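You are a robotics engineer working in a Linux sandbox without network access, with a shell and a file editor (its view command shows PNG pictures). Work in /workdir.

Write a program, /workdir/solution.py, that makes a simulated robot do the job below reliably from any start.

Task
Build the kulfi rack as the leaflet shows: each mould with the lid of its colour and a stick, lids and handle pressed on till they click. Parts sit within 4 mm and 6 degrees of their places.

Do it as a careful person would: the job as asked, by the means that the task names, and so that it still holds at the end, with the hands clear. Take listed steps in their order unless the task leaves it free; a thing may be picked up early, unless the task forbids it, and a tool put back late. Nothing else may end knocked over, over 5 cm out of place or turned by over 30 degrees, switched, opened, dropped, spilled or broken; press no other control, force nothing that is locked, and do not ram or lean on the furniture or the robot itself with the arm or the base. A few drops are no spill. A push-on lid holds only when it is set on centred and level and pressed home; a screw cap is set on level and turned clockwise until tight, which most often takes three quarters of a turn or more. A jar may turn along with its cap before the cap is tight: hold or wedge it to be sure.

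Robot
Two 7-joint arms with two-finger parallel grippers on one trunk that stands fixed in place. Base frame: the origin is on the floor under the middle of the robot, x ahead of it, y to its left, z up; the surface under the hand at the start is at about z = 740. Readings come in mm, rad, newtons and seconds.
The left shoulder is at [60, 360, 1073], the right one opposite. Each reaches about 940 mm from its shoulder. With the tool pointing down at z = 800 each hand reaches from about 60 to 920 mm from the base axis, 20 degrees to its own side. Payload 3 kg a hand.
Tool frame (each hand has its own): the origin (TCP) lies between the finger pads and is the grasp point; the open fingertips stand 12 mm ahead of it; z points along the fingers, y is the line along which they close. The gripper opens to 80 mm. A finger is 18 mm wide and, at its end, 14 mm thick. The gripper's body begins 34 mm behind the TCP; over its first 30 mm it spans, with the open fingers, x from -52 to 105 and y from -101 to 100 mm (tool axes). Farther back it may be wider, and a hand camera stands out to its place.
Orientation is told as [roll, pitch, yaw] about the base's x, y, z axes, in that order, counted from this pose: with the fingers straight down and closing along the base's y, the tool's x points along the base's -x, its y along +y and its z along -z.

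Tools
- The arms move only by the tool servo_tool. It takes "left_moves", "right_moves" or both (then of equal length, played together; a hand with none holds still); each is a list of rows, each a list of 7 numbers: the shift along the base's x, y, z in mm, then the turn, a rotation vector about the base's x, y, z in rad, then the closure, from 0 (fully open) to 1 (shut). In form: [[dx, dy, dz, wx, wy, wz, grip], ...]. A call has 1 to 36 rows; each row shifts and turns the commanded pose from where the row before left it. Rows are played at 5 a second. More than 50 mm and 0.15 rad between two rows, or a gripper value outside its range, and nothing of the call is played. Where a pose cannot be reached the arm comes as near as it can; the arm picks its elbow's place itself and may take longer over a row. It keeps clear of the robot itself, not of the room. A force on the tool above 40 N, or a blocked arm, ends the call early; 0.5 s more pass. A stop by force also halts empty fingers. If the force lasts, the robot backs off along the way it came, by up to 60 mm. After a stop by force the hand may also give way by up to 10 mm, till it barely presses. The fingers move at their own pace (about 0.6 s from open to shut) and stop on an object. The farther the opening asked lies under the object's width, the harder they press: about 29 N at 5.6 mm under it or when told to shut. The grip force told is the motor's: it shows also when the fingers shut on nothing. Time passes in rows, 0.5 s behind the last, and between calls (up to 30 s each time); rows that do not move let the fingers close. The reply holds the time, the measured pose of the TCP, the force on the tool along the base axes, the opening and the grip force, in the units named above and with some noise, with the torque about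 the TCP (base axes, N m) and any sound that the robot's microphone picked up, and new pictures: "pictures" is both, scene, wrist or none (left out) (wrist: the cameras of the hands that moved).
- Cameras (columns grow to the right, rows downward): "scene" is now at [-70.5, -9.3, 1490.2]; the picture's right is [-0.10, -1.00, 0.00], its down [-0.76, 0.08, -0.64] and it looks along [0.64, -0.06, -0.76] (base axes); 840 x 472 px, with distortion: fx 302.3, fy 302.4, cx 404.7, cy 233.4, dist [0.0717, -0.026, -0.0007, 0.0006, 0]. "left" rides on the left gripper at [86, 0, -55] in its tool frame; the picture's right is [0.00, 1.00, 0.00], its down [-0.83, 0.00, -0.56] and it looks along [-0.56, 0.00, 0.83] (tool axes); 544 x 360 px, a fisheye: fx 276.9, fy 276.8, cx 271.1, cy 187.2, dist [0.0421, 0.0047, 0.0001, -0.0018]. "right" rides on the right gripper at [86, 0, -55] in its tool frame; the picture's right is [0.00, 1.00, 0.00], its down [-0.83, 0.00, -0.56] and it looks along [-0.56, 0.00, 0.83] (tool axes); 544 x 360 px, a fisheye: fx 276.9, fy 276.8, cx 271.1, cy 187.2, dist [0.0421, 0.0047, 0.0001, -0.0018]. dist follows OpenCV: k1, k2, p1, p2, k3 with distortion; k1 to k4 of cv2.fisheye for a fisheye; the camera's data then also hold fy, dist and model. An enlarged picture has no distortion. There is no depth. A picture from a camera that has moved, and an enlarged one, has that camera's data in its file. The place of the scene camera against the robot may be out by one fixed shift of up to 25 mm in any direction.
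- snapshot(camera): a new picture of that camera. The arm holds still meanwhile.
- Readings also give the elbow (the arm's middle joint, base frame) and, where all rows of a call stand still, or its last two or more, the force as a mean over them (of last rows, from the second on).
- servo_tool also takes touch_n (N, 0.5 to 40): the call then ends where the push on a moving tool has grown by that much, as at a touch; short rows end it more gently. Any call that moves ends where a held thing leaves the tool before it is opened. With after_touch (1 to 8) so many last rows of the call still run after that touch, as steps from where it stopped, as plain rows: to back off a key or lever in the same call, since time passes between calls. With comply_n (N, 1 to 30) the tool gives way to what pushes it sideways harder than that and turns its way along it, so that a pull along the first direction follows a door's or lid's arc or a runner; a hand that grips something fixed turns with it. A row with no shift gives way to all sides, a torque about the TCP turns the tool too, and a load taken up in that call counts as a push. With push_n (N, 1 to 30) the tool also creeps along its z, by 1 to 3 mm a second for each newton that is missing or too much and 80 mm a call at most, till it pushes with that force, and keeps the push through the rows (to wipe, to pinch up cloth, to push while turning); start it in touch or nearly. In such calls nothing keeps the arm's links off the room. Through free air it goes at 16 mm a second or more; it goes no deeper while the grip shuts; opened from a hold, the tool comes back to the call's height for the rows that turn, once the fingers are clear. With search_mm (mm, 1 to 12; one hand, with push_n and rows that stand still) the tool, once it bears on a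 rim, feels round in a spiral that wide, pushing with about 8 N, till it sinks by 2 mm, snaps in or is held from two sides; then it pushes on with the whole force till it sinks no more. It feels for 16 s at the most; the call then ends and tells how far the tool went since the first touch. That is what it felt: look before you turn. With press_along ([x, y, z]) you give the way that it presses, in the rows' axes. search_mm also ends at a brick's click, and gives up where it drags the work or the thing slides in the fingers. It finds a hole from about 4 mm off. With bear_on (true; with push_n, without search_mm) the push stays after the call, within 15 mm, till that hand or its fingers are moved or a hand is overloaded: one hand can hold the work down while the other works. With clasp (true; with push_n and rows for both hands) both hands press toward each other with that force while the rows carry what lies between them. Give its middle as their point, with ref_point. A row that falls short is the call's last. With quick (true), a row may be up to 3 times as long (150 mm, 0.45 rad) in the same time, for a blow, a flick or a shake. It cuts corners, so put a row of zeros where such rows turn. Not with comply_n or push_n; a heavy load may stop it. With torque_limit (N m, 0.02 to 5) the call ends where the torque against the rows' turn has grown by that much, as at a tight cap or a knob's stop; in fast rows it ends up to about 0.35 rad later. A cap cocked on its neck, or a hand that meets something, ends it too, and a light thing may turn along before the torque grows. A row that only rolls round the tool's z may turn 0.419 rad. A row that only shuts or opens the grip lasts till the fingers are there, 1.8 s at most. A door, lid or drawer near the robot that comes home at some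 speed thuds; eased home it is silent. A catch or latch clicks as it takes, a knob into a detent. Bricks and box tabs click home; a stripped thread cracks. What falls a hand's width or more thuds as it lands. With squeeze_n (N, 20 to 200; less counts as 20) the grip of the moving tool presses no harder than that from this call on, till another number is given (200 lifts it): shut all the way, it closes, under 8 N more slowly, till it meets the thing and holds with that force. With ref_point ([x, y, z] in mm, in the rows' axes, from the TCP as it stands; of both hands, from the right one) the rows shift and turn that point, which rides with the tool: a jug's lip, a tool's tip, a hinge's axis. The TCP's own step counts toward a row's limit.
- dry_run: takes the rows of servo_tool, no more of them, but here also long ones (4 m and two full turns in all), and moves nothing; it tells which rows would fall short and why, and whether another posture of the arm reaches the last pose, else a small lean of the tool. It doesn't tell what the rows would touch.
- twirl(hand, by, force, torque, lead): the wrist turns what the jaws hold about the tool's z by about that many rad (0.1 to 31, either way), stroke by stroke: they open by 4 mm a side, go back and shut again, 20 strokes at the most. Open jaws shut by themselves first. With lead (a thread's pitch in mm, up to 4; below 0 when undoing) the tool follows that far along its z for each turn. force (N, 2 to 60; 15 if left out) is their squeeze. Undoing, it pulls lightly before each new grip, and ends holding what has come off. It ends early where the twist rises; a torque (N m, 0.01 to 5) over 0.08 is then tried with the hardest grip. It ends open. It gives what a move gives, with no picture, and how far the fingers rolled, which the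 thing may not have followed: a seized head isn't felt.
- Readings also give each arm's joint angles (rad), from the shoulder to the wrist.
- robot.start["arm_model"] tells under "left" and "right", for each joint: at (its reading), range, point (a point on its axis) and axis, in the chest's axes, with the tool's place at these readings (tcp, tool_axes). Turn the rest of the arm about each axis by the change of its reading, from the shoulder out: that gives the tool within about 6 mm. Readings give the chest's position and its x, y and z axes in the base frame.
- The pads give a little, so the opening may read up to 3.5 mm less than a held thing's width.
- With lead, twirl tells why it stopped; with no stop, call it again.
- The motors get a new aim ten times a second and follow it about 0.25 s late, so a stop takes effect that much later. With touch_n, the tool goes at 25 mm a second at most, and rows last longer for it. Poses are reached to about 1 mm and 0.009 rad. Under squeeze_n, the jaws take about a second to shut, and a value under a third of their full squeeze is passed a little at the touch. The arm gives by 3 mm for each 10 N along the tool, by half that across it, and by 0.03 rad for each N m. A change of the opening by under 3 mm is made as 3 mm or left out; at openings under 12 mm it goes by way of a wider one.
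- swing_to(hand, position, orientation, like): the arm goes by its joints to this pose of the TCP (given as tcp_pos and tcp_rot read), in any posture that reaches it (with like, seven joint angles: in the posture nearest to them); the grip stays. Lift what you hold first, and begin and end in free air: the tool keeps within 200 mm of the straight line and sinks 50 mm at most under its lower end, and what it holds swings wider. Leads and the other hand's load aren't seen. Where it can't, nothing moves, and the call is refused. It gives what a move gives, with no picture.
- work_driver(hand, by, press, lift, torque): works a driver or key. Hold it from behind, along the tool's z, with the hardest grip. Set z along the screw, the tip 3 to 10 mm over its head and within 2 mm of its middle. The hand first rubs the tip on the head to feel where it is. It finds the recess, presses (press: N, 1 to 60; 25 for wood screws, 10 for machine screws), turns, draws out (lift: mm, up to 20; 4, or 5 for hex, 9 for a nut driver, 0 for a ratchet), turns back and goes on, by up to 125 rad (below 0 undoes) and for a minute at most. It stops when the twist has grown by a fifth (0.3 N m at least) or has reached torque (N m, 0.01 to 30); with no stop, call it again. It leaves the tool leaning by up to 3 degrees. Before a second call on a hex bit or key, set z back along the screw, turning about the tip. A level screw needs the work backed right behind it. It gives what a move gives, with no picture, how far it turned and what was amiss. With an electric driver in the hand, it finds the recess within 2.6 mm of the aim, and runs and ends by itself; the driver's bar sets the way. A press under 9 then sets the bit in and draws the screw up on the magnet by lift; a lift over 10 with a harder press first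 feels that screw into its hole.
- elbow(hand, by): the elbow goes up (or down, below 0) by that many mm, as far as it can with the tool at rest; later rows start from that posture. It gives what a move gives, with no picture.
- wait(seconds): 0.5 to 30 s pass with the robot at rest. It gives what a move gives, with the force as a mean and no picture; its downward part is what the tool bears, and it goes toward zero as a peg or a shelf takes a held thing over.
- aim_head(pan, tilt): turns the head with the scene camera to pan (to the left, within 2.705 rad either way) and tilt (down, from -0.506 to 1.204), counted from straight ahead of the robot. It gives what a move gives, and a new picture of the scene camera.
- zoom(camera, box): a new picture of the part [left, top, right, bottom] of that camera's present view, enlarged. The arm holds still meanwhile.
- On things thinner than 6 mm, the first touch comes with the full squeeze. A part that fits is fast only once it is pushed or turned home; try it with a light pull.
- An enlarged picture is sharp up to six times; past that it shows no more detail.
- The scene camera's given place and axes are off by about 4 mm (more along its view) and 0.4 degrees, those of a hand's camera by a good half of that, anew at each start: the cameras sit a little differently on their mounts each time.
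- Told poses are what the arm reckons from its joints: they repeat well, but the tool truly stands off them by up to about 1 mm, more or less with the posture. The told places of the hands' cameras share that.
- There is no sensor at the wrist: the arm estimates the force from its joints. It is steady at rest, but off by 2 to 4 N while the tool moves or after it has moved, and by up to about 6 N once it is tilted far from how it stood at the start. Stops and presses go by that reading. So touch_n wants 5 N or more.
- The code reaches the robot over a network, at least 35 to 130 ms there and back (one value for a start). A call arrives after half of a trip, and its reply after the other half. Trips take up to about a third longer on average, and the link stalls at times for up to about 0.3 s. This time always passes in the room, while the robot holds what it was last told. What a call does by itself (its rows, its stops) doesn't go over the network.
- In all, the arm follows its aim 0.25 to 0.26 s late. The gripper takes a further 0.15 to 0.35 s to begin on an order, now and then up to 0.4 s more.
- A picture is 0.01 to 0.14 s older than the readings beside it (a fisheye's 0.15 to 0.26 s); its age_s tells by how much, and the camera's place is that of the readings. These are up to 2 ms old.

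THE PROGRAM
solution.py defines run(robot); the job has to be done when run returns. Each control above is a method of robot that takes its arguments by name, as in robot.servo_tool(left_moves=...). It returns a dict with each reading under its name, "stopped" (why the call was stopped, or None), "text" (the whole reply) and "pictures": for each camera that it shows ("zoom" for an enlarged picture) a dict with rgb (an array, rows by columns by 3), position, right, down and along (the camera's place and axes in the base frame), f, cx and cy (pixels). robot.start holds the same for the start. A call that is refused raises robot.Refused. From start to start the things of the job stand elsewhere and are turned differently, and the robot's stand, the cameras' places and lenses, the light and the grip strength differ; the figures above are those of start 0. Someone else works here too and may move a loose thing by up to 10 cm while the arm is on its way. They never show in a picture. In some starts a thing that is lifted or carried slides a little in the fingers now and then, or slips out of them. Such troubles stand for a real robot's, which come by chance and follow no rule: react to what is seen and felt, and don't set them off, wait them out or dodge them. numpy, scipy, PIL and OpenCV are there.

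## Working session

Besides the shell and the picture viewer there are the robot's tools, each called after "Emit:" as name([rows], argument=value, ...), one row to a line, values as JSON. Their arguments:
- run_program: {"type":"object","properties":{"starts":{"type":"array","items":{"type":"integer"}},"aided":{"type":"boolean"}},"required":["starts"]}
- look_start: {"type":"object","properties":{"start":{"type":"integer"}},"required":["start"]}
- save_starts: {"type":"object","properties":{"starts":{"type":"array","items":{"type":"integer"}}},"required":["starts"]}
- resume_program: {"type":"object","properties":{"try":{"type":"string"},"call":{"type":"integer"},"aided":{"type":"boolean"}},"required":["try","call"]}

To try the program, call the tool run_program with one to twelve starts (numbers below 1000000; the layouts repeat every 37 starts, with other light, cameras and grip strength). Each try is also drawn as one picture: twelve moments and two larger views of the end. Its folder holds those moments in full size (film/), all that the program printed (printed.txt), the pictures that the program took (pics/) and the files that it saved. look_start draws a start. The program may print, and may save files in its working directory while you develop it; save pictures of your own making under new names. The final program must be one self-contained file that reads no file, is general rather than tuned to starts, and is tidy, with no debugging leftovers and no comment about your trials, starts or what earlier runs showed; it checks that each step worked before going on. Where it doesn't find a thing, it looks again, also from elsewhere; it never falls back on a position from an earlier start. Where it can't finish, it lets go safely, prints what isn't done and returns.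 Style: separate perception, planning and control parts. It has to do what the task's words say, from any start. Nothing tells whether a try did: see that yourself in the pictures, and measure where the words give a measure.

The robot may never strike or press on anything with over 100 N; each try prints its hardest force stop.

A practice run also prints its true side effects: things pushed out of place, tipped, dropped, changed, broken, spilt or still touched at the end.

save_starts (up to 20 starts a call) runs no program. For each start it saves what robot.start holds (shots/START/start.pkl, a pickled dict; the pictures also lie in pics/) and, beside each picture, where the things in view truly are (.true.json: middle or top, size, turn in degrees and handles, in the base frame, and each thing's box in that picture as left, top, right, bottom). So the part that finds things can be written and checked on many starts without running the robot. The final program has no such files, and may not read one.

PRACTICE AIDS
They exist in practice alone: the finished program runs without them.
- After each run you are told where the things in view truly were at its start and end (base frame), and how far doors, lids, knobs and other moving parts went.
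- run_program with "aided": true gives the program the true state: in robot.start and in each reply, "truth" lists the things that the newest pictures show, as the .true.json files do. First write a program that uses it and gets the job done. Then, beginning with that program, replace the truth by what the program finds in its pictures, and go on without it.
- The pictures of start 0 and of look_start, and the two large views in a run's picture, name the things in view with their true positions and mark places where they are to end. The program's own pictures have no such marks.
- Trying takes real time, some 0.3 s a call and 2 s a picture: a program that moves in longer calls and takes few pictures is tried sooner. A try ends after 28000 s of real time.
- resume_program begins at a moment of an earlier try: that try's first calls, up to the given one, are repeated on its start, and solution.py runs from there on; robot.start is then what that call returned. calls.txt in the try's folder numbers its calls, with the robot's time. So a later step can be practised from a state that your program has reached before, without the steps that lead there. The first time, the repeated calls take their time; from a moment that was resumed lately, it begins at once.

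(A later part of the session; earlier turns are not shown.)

```bash
cd /workdir; cat src/d_plan.py
```

```text
# ======================================================================================
# Planning: what an arm can reach, and where it may go
# ======================================================================================

SIDES = {"left": 1, "right": -1}
FINGERS_DOWN = np.diag([-1.0, 1, -1, 1])
UPPER_ARM, FOREARM, WRIST_OFFSET, WRIST_TO_TCP = 326.6, 392.8, 88.0, 207.0
FOREARM_KINK = 12 * DEG
HAND_CAMERA = (86, 0, -55)
SWEEP = 65      # length of the straight way by which a hand comes to a part and leaves it


def shoulder_of(side):
    return np.array([60.0, 360.0 * SIDES[side], 1073.0])


def excess(*terms):
    """The sum of the squares of those terms that are above zero."""
    return (np.maximum(terms, 0) ** 2).sum(0)


def posture(side, tools):
    """Rough posture of an arm, elbow up: flange, wrist, elbow and the wrist's three angles."""
    shoulder, axis, across = shoulder_of(side), tools[..., :3, 2], tools[..., :3, 0]
    flange = tools[..., :3, 3] - WRIST_TO_TCP * axis
    inward = shoulder + 150 * UP - flange
    back = unit(inward - dot(inward, axis)[..., None] * axis)
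    wrist = flange + WRIST_OFFSET * back
    span, along = np.linalg.norm(wrist - shoulder, axis=-1, keepdims=True), unit(wrist - shoulder)
    ahead = np.clip((span ** 2 + UPPER_ARM ** 2 - FOREARM ** 2) / (2 * span), -300, UPPER_ARM)
    normal = unit(np.cross(UP, along))
    aside = np.sqrt(UPPER_ARM ** 2 - ahead ** 2)
    elbow = shoulder + ahead * along + aside * np.cross(along, normal)
    line = unit(wrist - elbow)
    forearm = np.cos(FOREARM_KINK) * line + np.sin(FOREARM_KINK) * np.cross(normal, line)
    twist = np.arccos(np.clip(dot(np.cross(axis, back), normal), -1, 1))
    bend = np.arctan2(-dot(forearm, back), dot(forearm, axis))
    roll = np.arctan2(-dot(np.cross(back, across), axis), dot(back, across))
    return flange, wrist, elbow, (twist, bend, wrap(roll + 45 * DEG * SIDES[side]))


def heading(side, tools):
    """The tool's turn about the vertical, counted so that the wrist needs no full turn."""
    offset = tools[..., :3, 3] - shoulder_of(side)
    near = np.arctan2(offset[..., 1], offset[..., 0]) - 45 * DEG * SIDES[side]
    near += posture(side, tools)[3][2]
    turn = np.arctan2(-tools[..., 1, 0] - tools[..., 0, 1], tools[..., 1, 1] - tools[..., 0, 0])
    return near + wrap(turn - near)


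def strain(side, tools):
    """How awkward tool poses are for an arm; infinite where they are out of reach."""
    _, wrist, _, angles = posture(side, tools)
    twist, bend, roll = np.array(angles) / DEG
    axis, offset = tools[..., :3, 2], wrist - shoulder_of(side)
    span, outward = np.linalg.norm(offset, axis=-1), unit(offset * (1, 1, 0))
    tilt = np.arccos(np.clip(-axis[..., 2], -1, 1)) / DEG
    cost = excess((span - 650) / 22, (320 - dot(offset, outward)) / 30, (twist - 90) / 25,
                  -bend / 10, (abs(roll) - 125) / 20, abs(roll) / 170, tilt / 35,
                  abs(dot(axis, np.cross(UP, outward))) / 0.45, -dot(axis, outward) / 0.4,
                  (100 - SIDES[side] * tools[..., 1, 3]) / 170)
    within = (span > 230) & (span < UPPER_ARM + FOREARM - 1) & (tilt < 95)
    return np.where(within & (twist < 150) & (bend > -25) & (abs(roll) < 158), cost, np.inf)


def between(side, start, goal, shares):
    """Poses on the way from start to goal: straight, but not too close by the shoulder."""
    ends = []
    for pose in (start, goal):
        turn = heading(side, pose)
        tilt = Rotation.from_matrix((upright(0, 0, 0, -turn) @ pose @ FINGERS_DOWN)[:3, :3])
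        ends.append(np.r_[pose[:3, 3] - shoulder_of(side), turn, tilt.as_rotvec()])
    rows = ends[0] + np.asarray(shares)[:, None] * (ends[1] - ends[0])
    least = np.interp(shares, (0, 1), [min(np.hypot(*end[:2]), 380) for end in ends])
    rows[:, :2] *= np.maximum(least / np.hypot(*rows[:, :2].T), 1)[:, None]
    poses = np.tile(np.eye(4), (len(rows), 1, 1))
    turns = Rotation.from_rotvec(rows[:, 3:4] * UP) * Rotation.from_rotvec(rows[:, 4:])
    poses[:, :3, :3], poses[:, :3, 3] = turns.as_matrix(), rows[:, :3] + shoulder_of(side)
    return poses @ FINGERS_DOWN


def in_steps(side, start, goal, length, turn, gently=False):
    """The way from start to goal in steps of at most this length and this turn."""
    fine = np.linspace(0, 1, 41)
    poses = between(side, start, goal, fine)
    lengths = np.linalg.norm(np.diff(poses[:, :3, 3], axis=0), axis=1)
    turns = Rotation.from_matrix(poses[1:, :3, :3] @ poses[:-1, :3, :3].transpose(0, 2, 1))
    efforts = np.r_[0, np.cumsum(np.maximum(lengths / length, turns.magnitude() / turn))]
    shares = np.linspace(0, 1, int(efforts[-1] * (np.pi / 2 if gently else 1)) + 2)[1:]
    if gently:
        shares = (1 - np.cos(np.pi * shares)) / 2
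    return list(between(side, start, goal, np.interp(shares * efforts[-1], efforts, fine)))


def table_gaps(tool, opening):
    """Height over the table of the lowest corner of the fingers, and of the rest of the hand."""
    return [(carry(tool, boxes.mean(1))[:, 2]
             - (boxes[:, 1] - boxes[:, 0]) / 2 @ abs(tool[2, :3])).min() - TABLE
            for boxes in (finger_boxes(opening), HAND_BODY)]


class Obstacles:
    """The things that a hand has to keep clear of, as a cloud of small balls."""

    def __init__(self, things):
        self.balls = np.vstack([thing.balls() for thing in things] + [[0, 0, 0, 0]])
        self.tree = cKDTree(self.balls[:, :3])
        self.unsure = any(thing.lost for thing in things)

    def hand_gaps(self, tool, opening, way=None):
        """Least distance of the fingers and of the hand's body, also as they leave by a way."""
        balls = self.balls[self.tree.query_ball_point(carry(tool, (0, 0, -110)), 260)]
        if way is not None:
            ahead = balls[(balls[:, :3] - tool[:3, 3]) @ way > 20]
            balls = np.vstack([balls] + [ahead - np.r_[gone * way, 0] for gone in (18, 40, SWEEP)])
        local = inside_frame(tool, balls[:, :3])
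        close = (abs(local - (28, 0, -140)) < (105, 125, 175)).all(1)
        return [np.min(box_distance(boxes, local[close]) - balls[close, 3], initial=40)
                for boxes in (finger_boxes(opening), HAND_BODY)]

    def arm_gap(self, side, tool):
        flange, wrist, elbow, _ = posture(side, tool)
        hinge = 75 * unit(np.cross(tool[:3, 2], wrist - flange))
        spine = np.vstack([flange, wrist + hinge, wrist - hinge, np.linspace(wrist, elbow, 8)])
        return min(self.tree.query(spine)[0].min(), spine[:, 2].min() - TABLE) - 56

    def crowding(self, side, tool, opening, way):
        """How tight it is for a hand that comes and leaves by this way; infinite if too tight."""
        fingers, body = self.hand_gaps(tool, opening, way)
        low, arm = table_gaps(tool, opening)[1], self.arm_gap(side, tool)
        if fingers < 1 or body < 2.5 or low < 8 or arm < 0:
            return np.inf
        return excess((14 - fingers) / 4.5, (16 - body) / 4.5, (45 - low) / 18, (55 - arm) / 12)

    def let_pass(self, side, tool, opening, load):
        """Whether the hand may travel here. The load is a thing posed in the tool's frame."""
        lowest, headroom = table_gaps(tool, opening)[0], 95
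        if load is not None:
            balls = replace(load, pose=tool @ load.pose).balls()
            lowest, headroom = min(lowest, balls[:, 2].min() - TABLE), 50
            if np.min(self.tree.query(balls[:, :3])[0] - balls[:, 3]) < 16:
                return False
        return (lowest > (150 if self.unsure else headroom)
                and min(self.hand_gaps(tool, opening)) > 14 and self.arm_gap(side, tool) > 17)


def plan_route(side, start, goal, obstacles, opening, load=None):
    """Corner poses of the lowest clear way: straight up, across and straight down."""
    for level in np.arange(min(start[2, 3], goal[2, 3]), 1200, 15):
        rise, fall = [raised(pose, max(level - pose[2, 3], 0)) for pose in (start, goal)]
        way = [rise, *in_steps(side, rise, fall, 15, 0.12)]
        if all(obstacles.let_pass(side, tool, opening, load) for tool in way):
            break
    return [rise, fall, goal]


def by_cost(plan):
    return plan.cost


def best_first(candidates, work_out):
    """Yields plans by rising cost. Each candidate begins with a cost that its plan can't beat."""
    ready = []
    for candidate in sorted(candidates, key=lambda candidate: candidate[0]):
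        if candidate[0] == np.inf:
            break
        while ready and ready[0].cost <= candidate[0]:
            yield ready.pop(0)
        plan = work_out(*candidate)
        if plan is not None and plan.cost < np.inf:
            ready = sorted([*ready, plan], key=by_cost)
    yield from ready


@dataclass
class Lookout:
    cost: float
    side: str
    tool: np.ndarray


def plan_lookouts(point, sides, obstacles, blockers, eyes, opening, load):
    """Poses from which a hand's camera sees a point from another side than these eyes did.

    The sides are the arms that may go, each with a cost of its own.
    """
    def work_out(cost, side, tool):
        sight_line = np.linspace(carry(tool, HAND_CAMERA), point + 25 * UP, 100)
        if any(thing.contains(sight_line).any() for thing in blockers):
            cost += 40
        if obstacles.let_pass(side, tool, opening, load):
            return Lookout(cost + obstacles.crowding(side, tool, opening, UP), side, tool)
        return None

    used = np.array([np.arctan2(eye[1] - point[1], eye[0] - point[0]) for eye in eyes])
    yaws = [yaw for yaw in np.arange(0, 360, 20) * DEG
            if all(abs(wrap(yaw + np.pi - used)) > 50 * DEG)]
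    stands = [(back / 25 + (height - 235) / 20,
               upright(*point[:2], TABLE + height, yaw) @ FINGERS_DOWN @ make_pose((back, 0, 0)))
              for yaw, back, height in itertools.product(yaws, (40, 115, 190), (235, 310))]
    return best_first([(cost + sides[side] + strain(side, tool), side, tool)
                       for side in sides for cost, tool in stands], work_out)


# ======================================================================================
# Planning: how a part is taken and set down
# ======================================================================================

@dataclass(eq=False)
class Grip:
    """A way to hold a part: the tool's pose and the line that the pads press on, in its frame."""
    pose: np.ndarray
    line: np.ndarray
    width: float        # between the closed fingers
    opening: float      # between the fingers as they come and leave
    slants: bool        # whether they may come and leave along their length

    def bite(self, pose):
        """How much of the line lies well inside the pads if the tool has this pose."""
        x, _, z = inside_frame(pose, self.line).T
        return np.clip(np.minimum(9 - abs(x), 10 - abs(z - 2)) / 4, 0, 1).sum()


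def grips_on(shape, frame, line, width, opening, pitches, rolls=(0,), shallow=0, slants=False):
    """The grips about a frame that leave the hand's body clear of the part itself.

    Slanting fingers stop short of the frame's origin by up to the shallow length.
    """
    line = np.linspace(*line, int(np.linalg.norm(np.subtract(*line))) + 1)
    grips = []
    for pitch, roll in itertools.product(np.radians(pitches), np.radians(rolls)):
        pose = (frame @ make_pose(turn=(roll, 0, 0)) @ make_pose(turn=(0, pitch, 0))
                @ FINGERS_DOWN @ make_pose((0, 0, -shallow * abs(np.sin(pitch)))))
        gaps = box_distance(HAND_BODY, inside_frame(pose, shape.balls[:, :3])) - shape.balls[:, 3]
        if gaps.min() > 3:
            grips.append(Grip(pose, line, width, opening, slants))
    return grips


def grips_on_axis(shape, height, low, high, width, opening, steepest=91, shallow=0):
    return grips_on(shape, upright(0, 0, height), [(0, 0, low), (0, 0, high)], width, opening,
                    np.arange(-steepest, steepest + 1, 7), shallow=shallow)


def spins(step):
    return np.array([upright(0, 0, 0, turn * DEG) for turn in np.arange(0, 360, step)])


@dataclass(eq=False)
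class Kind:
    """How a kind of part is taken and put in."""
    shape: Shape
    grips: list
    spins: np.ndarray       # the turns that leave the part as it is
    rests: list             # the stances in which it may be put aside
    depth: float            # by which it goes into its seat
    hover: float            # height over its seat from which both are looked at
    slack: float = 3.0      # by which it may stand high before it is pressed
    snaps: bool = False


BAR = [(-40, 0, BAR_HEIGHT), (40, 0, BAR_HEIGHT)]
SOCKET = [(PIN_PLACES[1], 0, 1), (PIN_PLACES[1], 0, 21)]

POSTS = Kind(POST, grips_on_axis(POST, 40, 17, 47, 18, 36), spins(7.5),
             [POST_STANDING, POST_LYING], depth=16, hover=45)
DECKS = Kind(DECK, grips_on(DECK, upright(0, 0, 4, np.pi / 2), [(0, 0, 0), (0, 0, 5)], 14.3, 30,
                            np.arange(-35, 36, 3.5), slants=True),
             spins(180), [DECK_FLAT], depth=18, hover=50)
MOULDS = Kind(MOULD, grips_on_axis(MOULD, 74, 60, 85, 41, 62, shallow=8), spins(7.5),
              [MOULD_STANDING, MOULD_LYING], depth=53, hover=85)
LIDS = Kind(LID, grips_on_axis(LID, 6, 0, 11, 47, 64, steepest=175), spins(7.5),
            [LID_FLAT, LID_ON_EDGE], depth=8, hover=50, slack=4, snaps=True)
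STICKS = Kind(STICK, grips_on_axis(STICK, 117, 0, 125, 4.9, 22),
              np.vstack([spins(7.5), spins(7.5) @ make_pose((0, 0, 125), (np.pi, 0, 0))]),
              [STICK_LYING], depth=91, hover=125)
HANDLES = Kind(
    HANDLE,
    grips_on(HANDLE, upright(0, 0, BAR_HEIGHT), BAR, 15.3, 36, (-14, -7, 0, 7, 14), (-24, 24))
    + grips_on(HANDLE, upright(0, 0, BAR_HEIGHT), BAR, 15.3, 30, (-14, 0, 14),
               (-90, -82, -68, -54, -40, 40, 54, 68, 82, 90))
    + [grip for turn in (-np.pi / 2, np.pi / 2)
       for grip in grips_on(HANDLE, upright(PIN_PLACES[1], 0, 12, turn), SOCKET, 17.6, 34,
                            (-105, -90, -75, 75, 90, 105))],
    spins(180), [HANDLE_STANDING, HANDLE_LYING], depth=14, hover=45, slack=7, snaps=True)
KINDS = {kind.shape: kind for kind in (POSTS, DECKS, MOULDS, LIDS, STICKS, HANDLES)}


@dataclass
class Reach:
    """A tool pose at a part, the way by which the open hand leaves, and the part's spin."""
    cost: float
    tool: np.ndarray
    way: np.ndarray
    spin: np.ndarray


def way_in(thing, reach):
    """The pose from which a hand closes in on a part, and the one from which it looks first."""
    level = reach.tool[2, 3]
    clear = max(thing.points[:, 2].max() - level, 0) + 22 if reach.way is UP else SWEEP
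    entry = shifted(reach.tool, clear * reach.way)
    return entry, raised(entry, max(level + 45 + 0.45 * span_of(thing) - entry[2, 3], 0))


def spun_tools(side, kind, pose, tool_in_part):
    """The tool's poses for all spins of a part at this pose, and their strain, also lifted."""
    tools = pose @ kind.spins @ tool_in_part
    costs = np.maximum(strain(side, tools), strain(side, raised(tools, 90)))
    if kind.shape.round:
        costs[abs(tools[:, 2, 1]) > 0.08] = np.inf
    sight = unit(tools[:, :3, :3] @ HAND_CAMERA + 40 * UP)
    return costs + excess((0.5 - sight[:, 2]) / 0.17), tools


def reach_for(side, grip, obstacles, cost, tool, spin):
    """The reach at this tool pose, by the less crowded of the ways that are open to it."""
    along = -tool[:3, 2]
    ways = [along] if abs(tool[2, 1]) > 0.45 else [UP, along][:1 + grip.slants]
    costs = [cost + obstacles.crowding(side, tool, grip.opening, way) + 3 * (way is not UP)
             for way in ways]
    return Reach(min(costs), tool, ways[np.argmin(costs)], spin)


def plan_picks(side, kind, grip, pose, obstacles):
    """The reaches that take a part with this grip, the fingers clear of what it rests on."""
    def work_out(cost, tool, spin):
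        rise = unit(UP - tool[2, 1] * tool[:3, 1])
        lack = (0.5 if grip.width < 20 else 1.5) - table_gaps(tool, grip.opening)[0]
        for height in max(lack, 0) / max(rise[2], 0.3) + np.arange(0, 9, 2):
            lifted = shifted(tool, height * rise)
            if obstacles.hand_gaps(lifted, grip.opening)[0] > 2:
                break
        bite = grip.bite(np.linalg.inv(pose @ spin) @ lifted)
        if bite < 0.6:
            return None
        return reach_for(side, grip, obstacles, cost + excess((7 - bite) / 1.7), lifted, spin)

    return best_first(zip(*spun_tools(side, kind, pose, grip.pose), kind.spins), work_out)


def plan_placings(side, kind, grip, hold, start, goal, obstacles):
    """The reaches that bring a part, held so, to its goal from this pose of the tool."""
    def work_out(cost, tool, spin):
        on_the_way = between(side, raised(start, 80), raised(tool, 60), (0.25, 0.5, 0.75))
        cost += min(strain(side, on_the_way).max(), 60) / 3
        return reach_for(side, grip, obstacles, cost, tool, spin)

    costs, tools = spun_tools(side, kind, goal, np.linalg.inv(hold))
    costs += abs(heading(side, tools) - heading(side, start))
    return best_first(zip(costs, tools, kind.spins), work_out)


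@dataclass
class Transfer:
    """A way to take a thing and bring it to a goal: its seat, or a place to put it aside."""
    cost: float
    thing: Thing
    goal: np.ndarray
    side: str
    grip: Grip
    pick: Reach
    place: Reach
    aside: bool

    @property
    def hold(self):
        return np.linalg.inv(self.pick.tool) @ self.thing.pose @ self.pick.spin


def plan_transfers(kind, thing, goal, obstacles, failures, onward=0.0):
    """The transfers of a thing to a goal, the best first. Grips that failed before cost more.

    A goal that is only a rest has the cost of going onward from it.
    """
    def least_strain(side, grip):
        cost = spun_tools(side, kind, thing.pose, grip.pose)[0].min()
        return cost if cost == np.inf else cost + spun_tools(side, kind, goal, grip.pose)[0].min()

    def work_out(_, side, grip):
        pick = next(plan_picks(side, kind, grip, thing.pose, obstacles), None)
        if pick is None:
            return None
        plan = Transfer(onward + 8 * failures[thing, side, grip], thing, goal, side, grip, pick,
                        place=None, aside=onward > 0)
        plan.place = next(plan_placings(side, kind, grip, plan.hold, plan.pick.tool, goal,
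                                        obstacles), None)
        return plan.place and replace(plan, cost=plan.cost + plan.pick.cost + plan.place.cost)

    return best_first([(onward + least_strain(side, grip), side, grip)
                       for side in SIDES for grip in kind.grips], work_out)


def free_places(world, thing, turned, goal, obstacles):
    """A few poses, turned as given, in which a thing has room on the table near its goal."""
    steps = np.arange(-450, 451, 18)
    places = spread(goal[0, 3] + steps, goal[1, 3] + steps, [0])
    places = places[world.overhang(places) < 0]
    outline = carry(turned, thing.shape.balls[:, :3])
    points = places[:, None] + outline[::max(1, len(outline) // 40)]
    room = obstacles.tree.query(points)[0].min(1)
    merit = np.minimum(room, 90) - 0.1 * np.linalg.norm((places - goal[:3, 3])[:, :2], axis=1)
    merit[(room < 16) | (world.overhang(points).max(1) > 15)] = -np.inf
    for _ in range(4):
        best = merit.argmax()
        if merit[best] > -np.inf:
            yield shifted(turned, places[best])
        merit[np.linalg.norm(places - places[best], axis=1) < 110] = -np.inf


def rest_poses(world, kind, thing, goal, obstacles):
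    """Free places on the table, and for the deck its stand, drawn back from the handle."""
    for stance in kind.rests:
        for yaw in yaw_of(goal) + np.arange(0, stance.turn or 0.1, 30 * DEG):
            turned = upright(0, 0, 0, yaw) @ stance.rest
            yield from free_places(world, thing, turned, goal, obstacles)
    for tray in world.things:
        if kind is DECKS and tray.shape is TRAY:
            yield tray.pose @ upright(0, -17, DECK_STAND[2])


def plan_rests(world, kind, thing, goal, obstacles):
    """Poses in which to put a thing aside, each with the cost of going on to the goal from it."""
    rests = []
    for pose in rest_poses(world, kind, thing, goal, obstacles):
        onward = plan_transfers(kind, replace(thing, pose=pose), goal, obstacles, Counter())
        rests += [(plan.cost + 15, pose) for plan in itertools.islice(onward, 1)]
    return sorted(rests, key=lambda rest: rest[0])[:24]
```

```bash
cd /workdir; cat src/e_control.py; cat src/f_watch.py
```

```text
# ======================================================================================
# Control
# ======================================================================================

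ROWS_PER_CALL = 36
FULL_OPENING = 80.0
EASY_JOINTS = [0.0, -0.2, 0.0, 2.3, 0.0, 1.0, 0.0]


class Setback(Exception):
    """Something did not go as planned; the step can be tried again."""


class Slip(Setback):
    """The held part has left the fingers."""


def call(robot, control, **arguments):
    try:
        return getattr(robot, control)(**arguments)
    except robot.Refused as why:
        raise Setback(f"{control} was refused: {why}") from why


def row_between(start, goal, closure):
    turn = Rotation.from_matrix(goal[:3, :3] @ start[:3, :3].T).as_rotvec()
    return [float(value) for value in (*(goal[:3, 3] - start[:3, 3]), *turn, closure)]


def zoom_box(view, points, margin, square):
    """The part of the view's picture that lies round these points."""
    size = np.array(view.rgb.shape[1::-1])
    pixels = np.clip(view.project(points), 0, size)
    pad = margin * view.scale(points)[:, None]
    low, high = (pixels - pad).min(0), (pixels + pad).max(0)
    half = np.clip((high - low).max() if square else high - low, 90, size) / 2
    centre = np.clip((low + high) / 2, half, size - half)
    return [int(round(value)) for value in (*(centre - half), *(centre + half))]


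class Head:
    """The scene camera. The shift mends its told place."""

    def __init__(self, robot):
        self.robot, self.shift = robot, np.zeros(3)
        self.picture = robot.start["pictures"]["scene"]

    def view(self, picture):
        view = View(picture)
        view.pose = shifted(view.told, self.shift)
        return view

    def turn(self, by):
        pan, tilt = self.robot.start["head pan, tilt"]
        self.picture = call(self.robot, "aim_head", pan=pan + by, tilt=tilt)["pictures"]["scene"]
        return self.view(self.picture)

    def look(self, points):
        box = zoom_box(self.view(self.picture), points, 0, square=False)
        return self.view(call(self.robot, "zoom", camera="scene", box=box)["pictures"]["zoom"])


class Arm:
    """One arm with its gripper and its camera.

    The aim is the commanded pose. The hold is the pose of the held part in the tool's frame; the
    first hold is what it was as the part was taken. Among the parts, the hand has a way out: a
    direction, and a pose up to which to follow it.
    """

    def __init__(self, robot, side):
        self.robot, self.side = robot, side
        self.part = self.grip = self.hold = self.first_hold = self.way_out = None
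        self.read(robot.start)
        self.aim, self.opening, self.snapped = self.pose, FULL_OPENING, False
        self.picture = robot.start["pictures"][side]
        self.mount = np.linalg.inv(self.pose) @ View(self.picture).told
        self.correction = np.eye(4)

    @property
    def load(self):
        return self.part and replace(self.part, pose=self.hold)

    @property
    def carried(self):
        return self.part and replace(self.part, pose=self.pose @ self.hold)

    @property
    def twisted(self):
        return abs(self.joints[2]) > 75 * DEG or abs(self.joints[4]) > 120 * DEG

    def read(self, reply):
        turn = Rotation.from_euler("xyz", reply[self.side + "_tcp_rot"]).as_rotvec()
        self.pose = make_pose(reply[self.side + "_tcp_pos"], turn) @ FINGERS_DOWN
        self.gap = reply[self.side + "_finger_gap"]
        self.joints = reply[self.side + "_joint angles"]

    def rows(self, poses):
        closure = 1 - self.opening / FULL_OPENING
        rows = [row_between(a, b, closure) for a, b in zip([self.aim, *poses], poses)]
        return {self.side + "_moves": rows}

    def legs(self, corners, length, turn, gently=False):
        return [pose for start, goal in zip([self.aim, *corners], corners)
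                for pose in in_steps(self.side, start, goal, length, turn, gently)]

    def play(self, poses, **options):
        """Commands these poses one after the other; tells why it stopped early, if it did."""
        for first in range(0, len(poses), ROWS_PER_CALL):
            chunk = poses[first:first + ROWS_PER_CALL]
            reply = call(self.robot, "servo_tool", **self.rows(chunk), **options)
            self.read(reply)
            stopped = reply["stopped"]
            self.aim = self.pose if stopped or "push_n" in options else chunk[-1]
            self.snapped |= any(line.startswith("heard") and "snap" in line
                                for line in reply["text"].splitlines())
            self.check_grip(stopped or "")
            if stopped:
                return stopped
        return None

    def check_grip(self, stopped):
        if self.part and (self.gap < 0.8 * self.grip.width - 1 or "left the tool" in stopped):
            self.part.lost_at = self.carried.middle
            name, self.part, self.opening = self.part.name, None, self.grip.opening
            raise Slip(f"the {name} slipped out of the fingers")

    def move(self, *corners, step):
        """Moves through free air; gives how far the arm then is from its aim."""
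        stopped = self.play(self.legs(corners, step, step / 320, gently=True) + [corners[-1]])
        if stopped:
            raise Setback(f"the {self.side} arm was stopped: {stopped}")
        miss = np.linalg.norm(self.pose[:3, 3] - self.aim[:3, 3])
        self.aim, = between(self.side, self.aim, self.pose, [1.0 if miss > 1.5 else 0.3])
        return miss

    def go_to(self, goal, within=1.0):
        """Moves straight to a pose and corrects what is left, sideways above all."""
        for _ in range(3):
            self.move(goal, step=20)
            miss = self.pose[:3, 3] - goal[:3, 3]
            if np.linalg.norm(miss * (1, 1, 0.4)) < within:
                return
        if np.linalg.norm(miss) > 3:
            raise Setback(f"the {self.side} arm falls short of its goal")

    def ahead_of(self, pose, way=UP):
        """How far the tool stands from a pose, counted along a way."""
        return (self.pose[:3, 3] - pose[:3, 3]) @ way

    def close_in(self, goal, touch, step, way=UP):
        """Goes against a way till it is level with the goal or bears with that force."""
        length = (self.aim[:3, 3] - goal[:3, 3]) @ way
        depths = np.linspace(0, length, int(max(length, 0) / step) + 2)[1:]
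        return self.play([shifted(self.aim, -depth * way) for depth in depths], touch_n=touch)

    def feel_for_hole(self, push):
        """Feels round in a spiral till the held part sinks."""
        self.play([self.aim] * 3, push_n=push, search_mm=4, press_along=[0, 0, -1])

    def withdraw(self):
        """Leaves by the way out."""
        if self.way_out:
            way, end = self.way_out
            self.move(shifted(self.aim, max(-self.ahead_of(end, way), 0) * way), step=13)
            self.way_out = None

    def set_fingers(self, opening):
        self.opening = opening
        self.play([self.aim] * 3)

    def grasp(self, thing, grip, spin):
        """Shuts the fingers on a thing, which draws it to the middle between them."""
        self.set_fingers(0)
        if abs(self.gap - grip.width) > min(4, grip.width / 2):
            gap = self.gap
            self.set_fingers(grip.opening)
            raise Setback(f"the fingers closed to {gap:.0f} mm, not on the {thing.name}")
        self.part, self.grip, self.hold = thing, grip, np.linalg.inv(self.pose) @ thing.pose
        self.hold[1, 3] -= min(carry(self.hold @ spin, grip.line), key=np.linalg.norm)[1]
        self.first_hold, thing.carrier = self.hold, None

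    def let_go(self, pose):
        """Opens the fingers; the part is expected to come to rest at this pose."""
        self.part.pose, self.part = pose, None
        self.set_fingers(self.grip.opening)

    def swing(self, position):
        """Swings to a place, fingers down, and into an easy posture."""
        self.read(call(self.robot, "swing_to", hand=self.side, position=position,
                       orientation=[0, 0, 0], like=EASY_JOINTS))
        self.aim = self.pose

    def reaches(self, corners):
        """Whether the arm can follow a way, as far as a dry run tells."""
        length = 80
        while len(poses := self.legs(corners, length, length / 250)) > ROWS_PER_CALL:
            length *= 1.2
        return "short" not in call(self.robot, "dry_run", **self.rows(poses))["text"]

    def view(self, picture):
        return View(picture, self.correction, [Fingers(self.pose, self.gap)])

    def outlook(self):
        """The camera as it stands now, with no new picture."""
        view = self.view(self.picture)
        view.pose = self.pose @ self.mount @ self.correction
        return view

    def look(self, points=None, margin=8):
        """An enlarged picture of these points, or the whole picture."""
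        if points is None:
            return self.view(call(self.robot, "snapshot", camera=self.side)["pictures"][self.side])
        box = zoom_box(self.outlook(), points, margin, square=True)
        return self.view(call(self.robot, "zoom", camera=self.side, box=box)["pictures"]["zoom"])


def parking(side):
    return make_pose((360, 460 * SIDES[side], 1400)) @ FINGERS_DOWN


class Crew:
    """Both arms. One works at a time, while the other waits out of its way."""

    def __init__(self, robot, world):
        self.world = world
        self.arms = {side: Arm(robot, side) for side in SIDES}
        self.arm = self.arms["left"]

    def obstacles(self, thing=None):
        return Obstacles(self.world.others(thing, self.arm.part))

    def route(self, start, goal, load=None, thing=None):
        """The corners of a clear way for the working arm, with a thing as its load or without."""
        return plan_route(self.arm.side, start, goal, self.obstacles(thing),
                          max(self.arm.opening, self.arm.gap), load or self.arm.load)

    def travel(self, goal):
        """Takes the working hand to a pose; with no load, it arrives in an easy posture."""
        arm = self.arm
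        arm.withdraw()
        miss = arm.move(*self.route(arm.aim, goal), step=28 if arm.part else 42)
        if arm.twisted and not arm.part:
            self.untwist()
            miss = arm.move(*self.route(arm.aim, goal), step=42)
        if miss > 8:
            raise Setback(f"the {arm.side} arm falls short of its goal")

    def can_travel(self, goal, *beyond):
        return self.arm.reaches([*self.route(self.arm.aim, goal), *beyond])

    def rise(self):
        """Lifts the working hand above all things."""
        self.arm.withdraw()
        self.arm.move(raised(self.arm.aim, max(1130 - self.arm.aim[2, 3], 0)), step=42)

    def untwist(self):
        """Swings the working arm into an easy posture, in the free air before the robot."""
        arm, place = self.arm, [450, 220 * SIDES[self.arm.side], 1140]
        self.rise()
        arm.move(shifted(arm.aim, place - arm.aim[:3, 3]), step=42)
        with contextlib.suppress(Setback):
            arm.swing(place)

    def park(self):
        """Takes the working arm out of the way."""
        arm, goal = self.arm, parking(self.arm.side)
        if np.linalg.norm(arm.pose[:3, 3] - goal[:3, 3]) > 20:
            arm.withdraw()
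            if arm.twisted or not self.can_travel(goal):
                self.untwist()
            self.travel(goal)

    def clear_view(self):
        """Parks both arms, high over things that are not known yet."""
        for arm in self.arms.values():
            self.arm = arm
            self.rise()
            self.park()

    def take(self, side):
        """Makes the arm of this side the working one."""
        if side != self.arm.side:
            self.park()
            self.arm = self.arms[side]
        if self.arm.twisted and not self.arm.part:
            self.untwist()
        return self.arm


# ======================================================================================
# Keeping track of the things
# ======================================================================================

SURE = 0.52         # the least quality of a fit that ends a first search
FOUND = 0.35        # the least quality that counts as seeing a thing where it should be
LIKELY = 0.2        # the least quality that is worth a closer look


class Observer:
    """Keeps the world up to date by taking the cameras to the things."""

    def __init__(self, robot, crew):
        self.robot, self.crew, self.world = robot, crew, crew.world
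        self.head = Head(robot)
        self.searches = Counter()

    def blockers(self, thing):
        """What may hide some of this thing."""
        arm = self.crew.arm
        standing = self.world.blockers(thing, arm.part, *self.world.riders(thing))
        return standing + [arm.carried] * (arm.part not in (None, thing))

    # ------------------------------------------------------------ the first overview

    def survey(self):
        self.crew.clear_view()
        if not any(self.sketch(self.head.turn(by)) for by in (0, 0.35, -0.35)):
            raise Setback("the deck, the base or the leaflet is not to be seen")
        self.world.mark_out()
        deck, = self.world.all_of(DECK)
        sides = sorted(SIDES, key=lambda side: np.linalg.norm(deck.middle - shoulder_of(side)))
        for side in sides[::-1]:
            self.calibrate(side, deck)
        self.review([thing for thing in self.world.things if thing.is_loose and thing is not deck])

    def sketch(self, whole):
        """Fills the world from the scene camera; tells whether it shows the main things."""
        world, deck = self.world, Thing("deck", DECK, ON_TABLE)
        world.things.clear()
        fits = find(whole, deck, STANCES[DECK][0], (550, 50), 600, height=25)
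        if not fits:
            return False
        deck.pose = facing_away(fits[0].pose)
        views = self.table_views(deck.pose)
        fit = measure(views[1:2], deck, ray_freedom(deck, views[1]))
        error = TABLE + DECK_STAND[2] - fit.pose[2, 3]
        self.head.shift += error * UP
        whole, *views = [self.head.view(view.picture) for view in (whole, *views)]
        tray = upright(*fit.pose[:2, 3], TABLE, yaw_of(fit.pose))
        world.add("tray", TRAY, tray)
        world.add("deck", DECK, tray @ make_pose(DECK_STAND))
        world.add("handle", HANDLE, tray @ make_pose(HANDLE_STAND))

        base = world.add("base", BASE, tray @ make_pose((0, 160, 0)))
        self.discover(base, views[1:2], 200)
        base.pose = facing_away(base.pose)
        leaflet = world.add("leaflet", LEAFLET, base.pose @ make_pose((-50, 130, 0)))
        self.discover(leaflet, [whole], 220)
        world.add("prop", LEAFLET_PROP, leaflet.pose)
        depth = wall_distance(views[2], leaflet.pose)
        world.add("wall", WALL, leaflet.pose @ make_pose((0, depth, 0)))

        holder = world.add("holder", HOLDER, base.pose)
        for name, shape, stands in (("post", POST, POST_STANDS), ("stick", STICK, STICK_STANDS)):
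            for stand in stands:
                world.add(name, shape, holder.pose @ make_pose(stand), carrier=holder)
        self.discover(holder, views, 560)
        for (name, shape), colour in itertools.product((("mould", MOULD), ("lid", LID)),
                                                       MOULD_PLACES):
            self.discover(world.add(f"{colour} {name}", shape, base.pose, colour), views, 600)
        return fit.quality > FOUND and not base.lost and not leaflet.lost

    def table_views(self, tray):
        """Enlarged pictures of the table left of, behind and right of the tray."""
        return [self.head.look(carry(tray, spread(along, (-130, 480), (-10, 120))))
                for along in ((-520, -40), (-260, 260), (40, 520))]

    def discover(self, thing, views, radius):
        """Looks for a thing, standing as it does at the start, within a radius of its pose."""
        whole, others = self.world.assembly(thing), self.blockers(thing)
        fits = best_of(fit for view in views for fit in find(
            view, whole, STANCES[thing.shape][0], thing.pose[:3, 3], radius, others))
        if fits and fits[0].quality > LIKELY:
            self.world.move(thing, fits[0].pose)
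        else:
            thing.lost_at = thing.middle

    def calibrate(self, side, deck):
        """Looks at the deck from several sides, to learn how a hand's camera sits.

        This also tells how far off the scene camera has seen everything.
        """
        arm, eyes, sightings = self.crew.take(side), [], []
        while len(sightings) < 4 and self.look_out(deck.middle, eyes, side):
            view = arm.look(deck.points, 20)
            eyes.append(view.eye)
            guess = replace(deck, pose=sightings[-1][1]) if sightings else deck
            reach = 8 if sightings else 28
            freedom = Freedom(guess.pose, (reach, reach, 6 * bool(sightings), 0, 0, 0.02),
                              (40, 40, 8, 0.01, 0.02, 0.1))
            fit = measure([view], guess, freedom, self.blockers(deck))
            if fit.quality > 0.5:
                sightings.append((view, fit.pose))
        if len(sightings) > 1:
            arm.correction, pose = calibrate(sightings, deck.pose[2, 3])
            shift = pose[:3, 3] - deck.pose[:3, 3]
            self.head.shift += shift
            self.world.shift(shift)
            deck.pose = pose

    # ------------------------------------------------------------ looking closely

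    def look_out(self, point, eyes=(), side=None):
        """Takes a hand to where its camera sees a point, from another side than these eyes."""
        arm = self.crew.arm
        if side or arm.part:
            sides = {side or arm.side: 0}
        else:
            sides = {other: 5 * (other != arm.side) for other in SIDES}
        blockers = [thing for thing in self.world.blockers(arm.part)
                    if np.linalg.norm(thing.middle - point) > 15]
        lookouts = plan_lookouts(point, sides, self.crew.obstacles(), blockers, eyes, FULL_OPENING,
                                 arm.load)
        for lookout in itertools.islice(lookouts, 12):
            arm = self.crew.take(lookout.side)
            if self.crew.can_travel(lookout.tool):
                arm.withdraw()
                arm.opening = arm.opening if arm.part else FULL_OPENING
                self.crew.travel(lookout.tool)
                return True
        return False

    def in_sight(self, thing):
        view = self.crew.arm.outlook()
        return (np.linalg.norm(thing.middle - view.eye) < 380
                and view.shows(view.project(thing.points), 12).all()
                and hidden_share(view, thing, self.blockers(thing)) < 0.15)

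    def sight(self, thing, reach, view=None, focus=None):
        """Measures a thing that should be within reach of its pose, or notes that it is missing."""
        whole = self.world.assembly(thing)
        view = view or self.crew.arm.look(whole.points, reach + 2)
        fit = measure([view], whole, standing_freedom(whole, reach, focus), self.blockers(thing))
        if fit.quality < FOUND:
            thing.miss()
            raise Setback(f"the {thing.name} is not where it was")
        self.world.move(thing, fit.pose)

    def review(self, things):
        """Measures these things one by one, always the nearest next."""
        things = [thing for thing in things if not thing.lost]
        while things:
            tool = self.crew.arm.pose[:3, 3]
            things.sort(key=lambda it: (not self.in_sight(it), np.linalg.norm(it.middle - tool)))
            thing = things.pop(0)
            if self.in_sight(thing) or self.look_out(thing.middle):
                with contextlib.suppress(Setback):
                    self.sight(thing, 13)

    def measure_hold(self, views):
        """Measures how the held part sits between the fingers."""
        arm, others = self.crew.arm, self.blockers(self.crew.arm.part)
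        fit, wider = [measure(views, replace(arm.part, pose=arm.pose @ hold),
                              held_freedom(arm.pose, slide), others, tries=5)
                      for hold, slide in ((arm.hold, 1), (arm.first_hold, 3))]
        if wider.support > 1.45 * fit.support:
            fit = wider
        if fit.quality < FOUND:
            raise Setback(f"the {arm.part.name} does not show between the fingers")
        arm.hold = np.linalg.inv(arm.pose) @ fit.pose

    def look_at_hold(self):
        """Measures the hold by as much of the held part as the camera shows."""
        arm = self.crew.arm
        points, view = arm.carried.points, arm.outlook()
        near = np.linalg.norm(points - arm.pose[:3, 3], axis=1) < 50
        self.measure_hold([arm.look(points[near | view.shows(view.project(points), 20)])])

    def line_up(self, bearers, spots):
        """Measures the held part and the things that are to bear it in the same pictures."""
        arm, views = self.crew.arm, []
        for bearer, spot in zip(bearers, spots):
            held, below = arm.carried.points, bearer.points
            views.append(arm.look(np.vstack([
                held[np.linalg.norm((held - spot)[:, :2], axis=1) < 60],
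                below[np.linalg.norm(below - spot, axis=1) < 45]])))
        self.measure_hold(views)
        for bearer, spot, view in zip(bearers, spots, views):
            if view.shows(view.project(spot)):
                self.sight(bearer, 8, view, spot)

    def check_rack(self):
        """Makes sure that the rack has not been moved, by the part of it that shows best."""
        view, parts = self.crew.arm.outlook(), self.world.riders(*self.world.all_of(BASE))
        hidden = [hidden_share(view, part, self.blockers(part)) for part in parts]
        if min(hidden) < 0.3:
            self.sight(parts[np.argmin(hidden)], 8)

    def sees_in_place(self, thing):
        """Whether the hand's camera shows a thing at its pose."""
        view = self.crew.arm.look(thing.points)
        fit = measure([view], thing, seated_freedom(thing), self.blockers(thing))
        return fit.quality > FOUND and thing.is_at(fit.pose)

    # ------------------------------------------------------------ searching

    def find_missing(self):
        """Searches for the missing things, and then checks what they may have knocked against."""
        while missing := [thing for thing in self.world.things
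                          if thing.lost_at is not None and self.searches[thing] < 2]:
            thing = min(missing, key=lambda it: it.carrier is not None)
            self.searches[thing] += 1
            places, last_try = [thing.middle, thing.lost_at], self.searches[thing] == 2
            if self.locate(thing, FOUND if last_try or thing.shape is HOLDER else SURE):
                del self.searches[thing]
                if np.linalg.norm(thing.middle - places[0]) > 10:
                    self.review(self.world.loose_near([*places, thing.middle], thing,
                                                      self.crew.arm.part))
            elif last_try:
                for rider in self.world.riders(thing):
                    rider.carrier = None

    def locate(self, thing, enough):
        """Searches for a thing till two views from different sides agree on it well enough."""
        call(self.robot, "wait", seconds=2)
        whole = self.world.assembly(thing)
        for view, centre, radius in self.search_views(thing.lost_at):
            others = self.blockers(thing)
            for fit in guess(view, whole, STANCES[thing.shape], centre, radius, others)[:2]:
                if fit.quality > LIKELY:
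                    fit = self.inspect(thing, fit)
                if fit.quality > enough and not is_taken(replace(thing, pose=fit.pose), others):
                    if not thing.is_at(fit.pose):
                        thing.carrier = None
                    self.world.move(thing, fit.pose)
                    return True
        return False

    def search_views(self, place):
        """Yields views with the circle to search in each: at the place first, then everywhere."""
        eyes, place = [], np.r_[place[:2], TABLE + 20]
        while len(eyes) < 3 and self.look_out(place, eyes):
            view = self.crew.arm.look()
            eyes.append(view.eye)
            yield view, place, 150 + 40 * len(eyes)
        if not self.crew.arm.part:
            self.crew.park()
            for view in self.table_views(self.world.all_of(TRAY)[0].pose):
                yield view, place, 700
        for centre in self.world.grid(place, 170):
            if self.look_out(centre):
                yield self.crew.arm.look(), centre, 190

    def inspect(self, thing, fit):
        """Checks a guess by close views from two sides."""
        whole, views = replace(self.world.assembly(thing), pose=fit.pose), []
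        while len(views) < 2 and self.look_out(whole.middle, [view.eye for view in views]):
            views.append(self.crew.arm.look(whole.points, 25))
            if len(views) == 1:
                fit = measure(views, whole, resting_freedom(whole, 16), self.blockers(thing))
                whole = replace(whole, pose=fit.pose)
                if fit.quality < LIKELY:
                    return fit
        return confirm(views, whole, self.blockers(thing)) if views else Fit(fit.pose)
```

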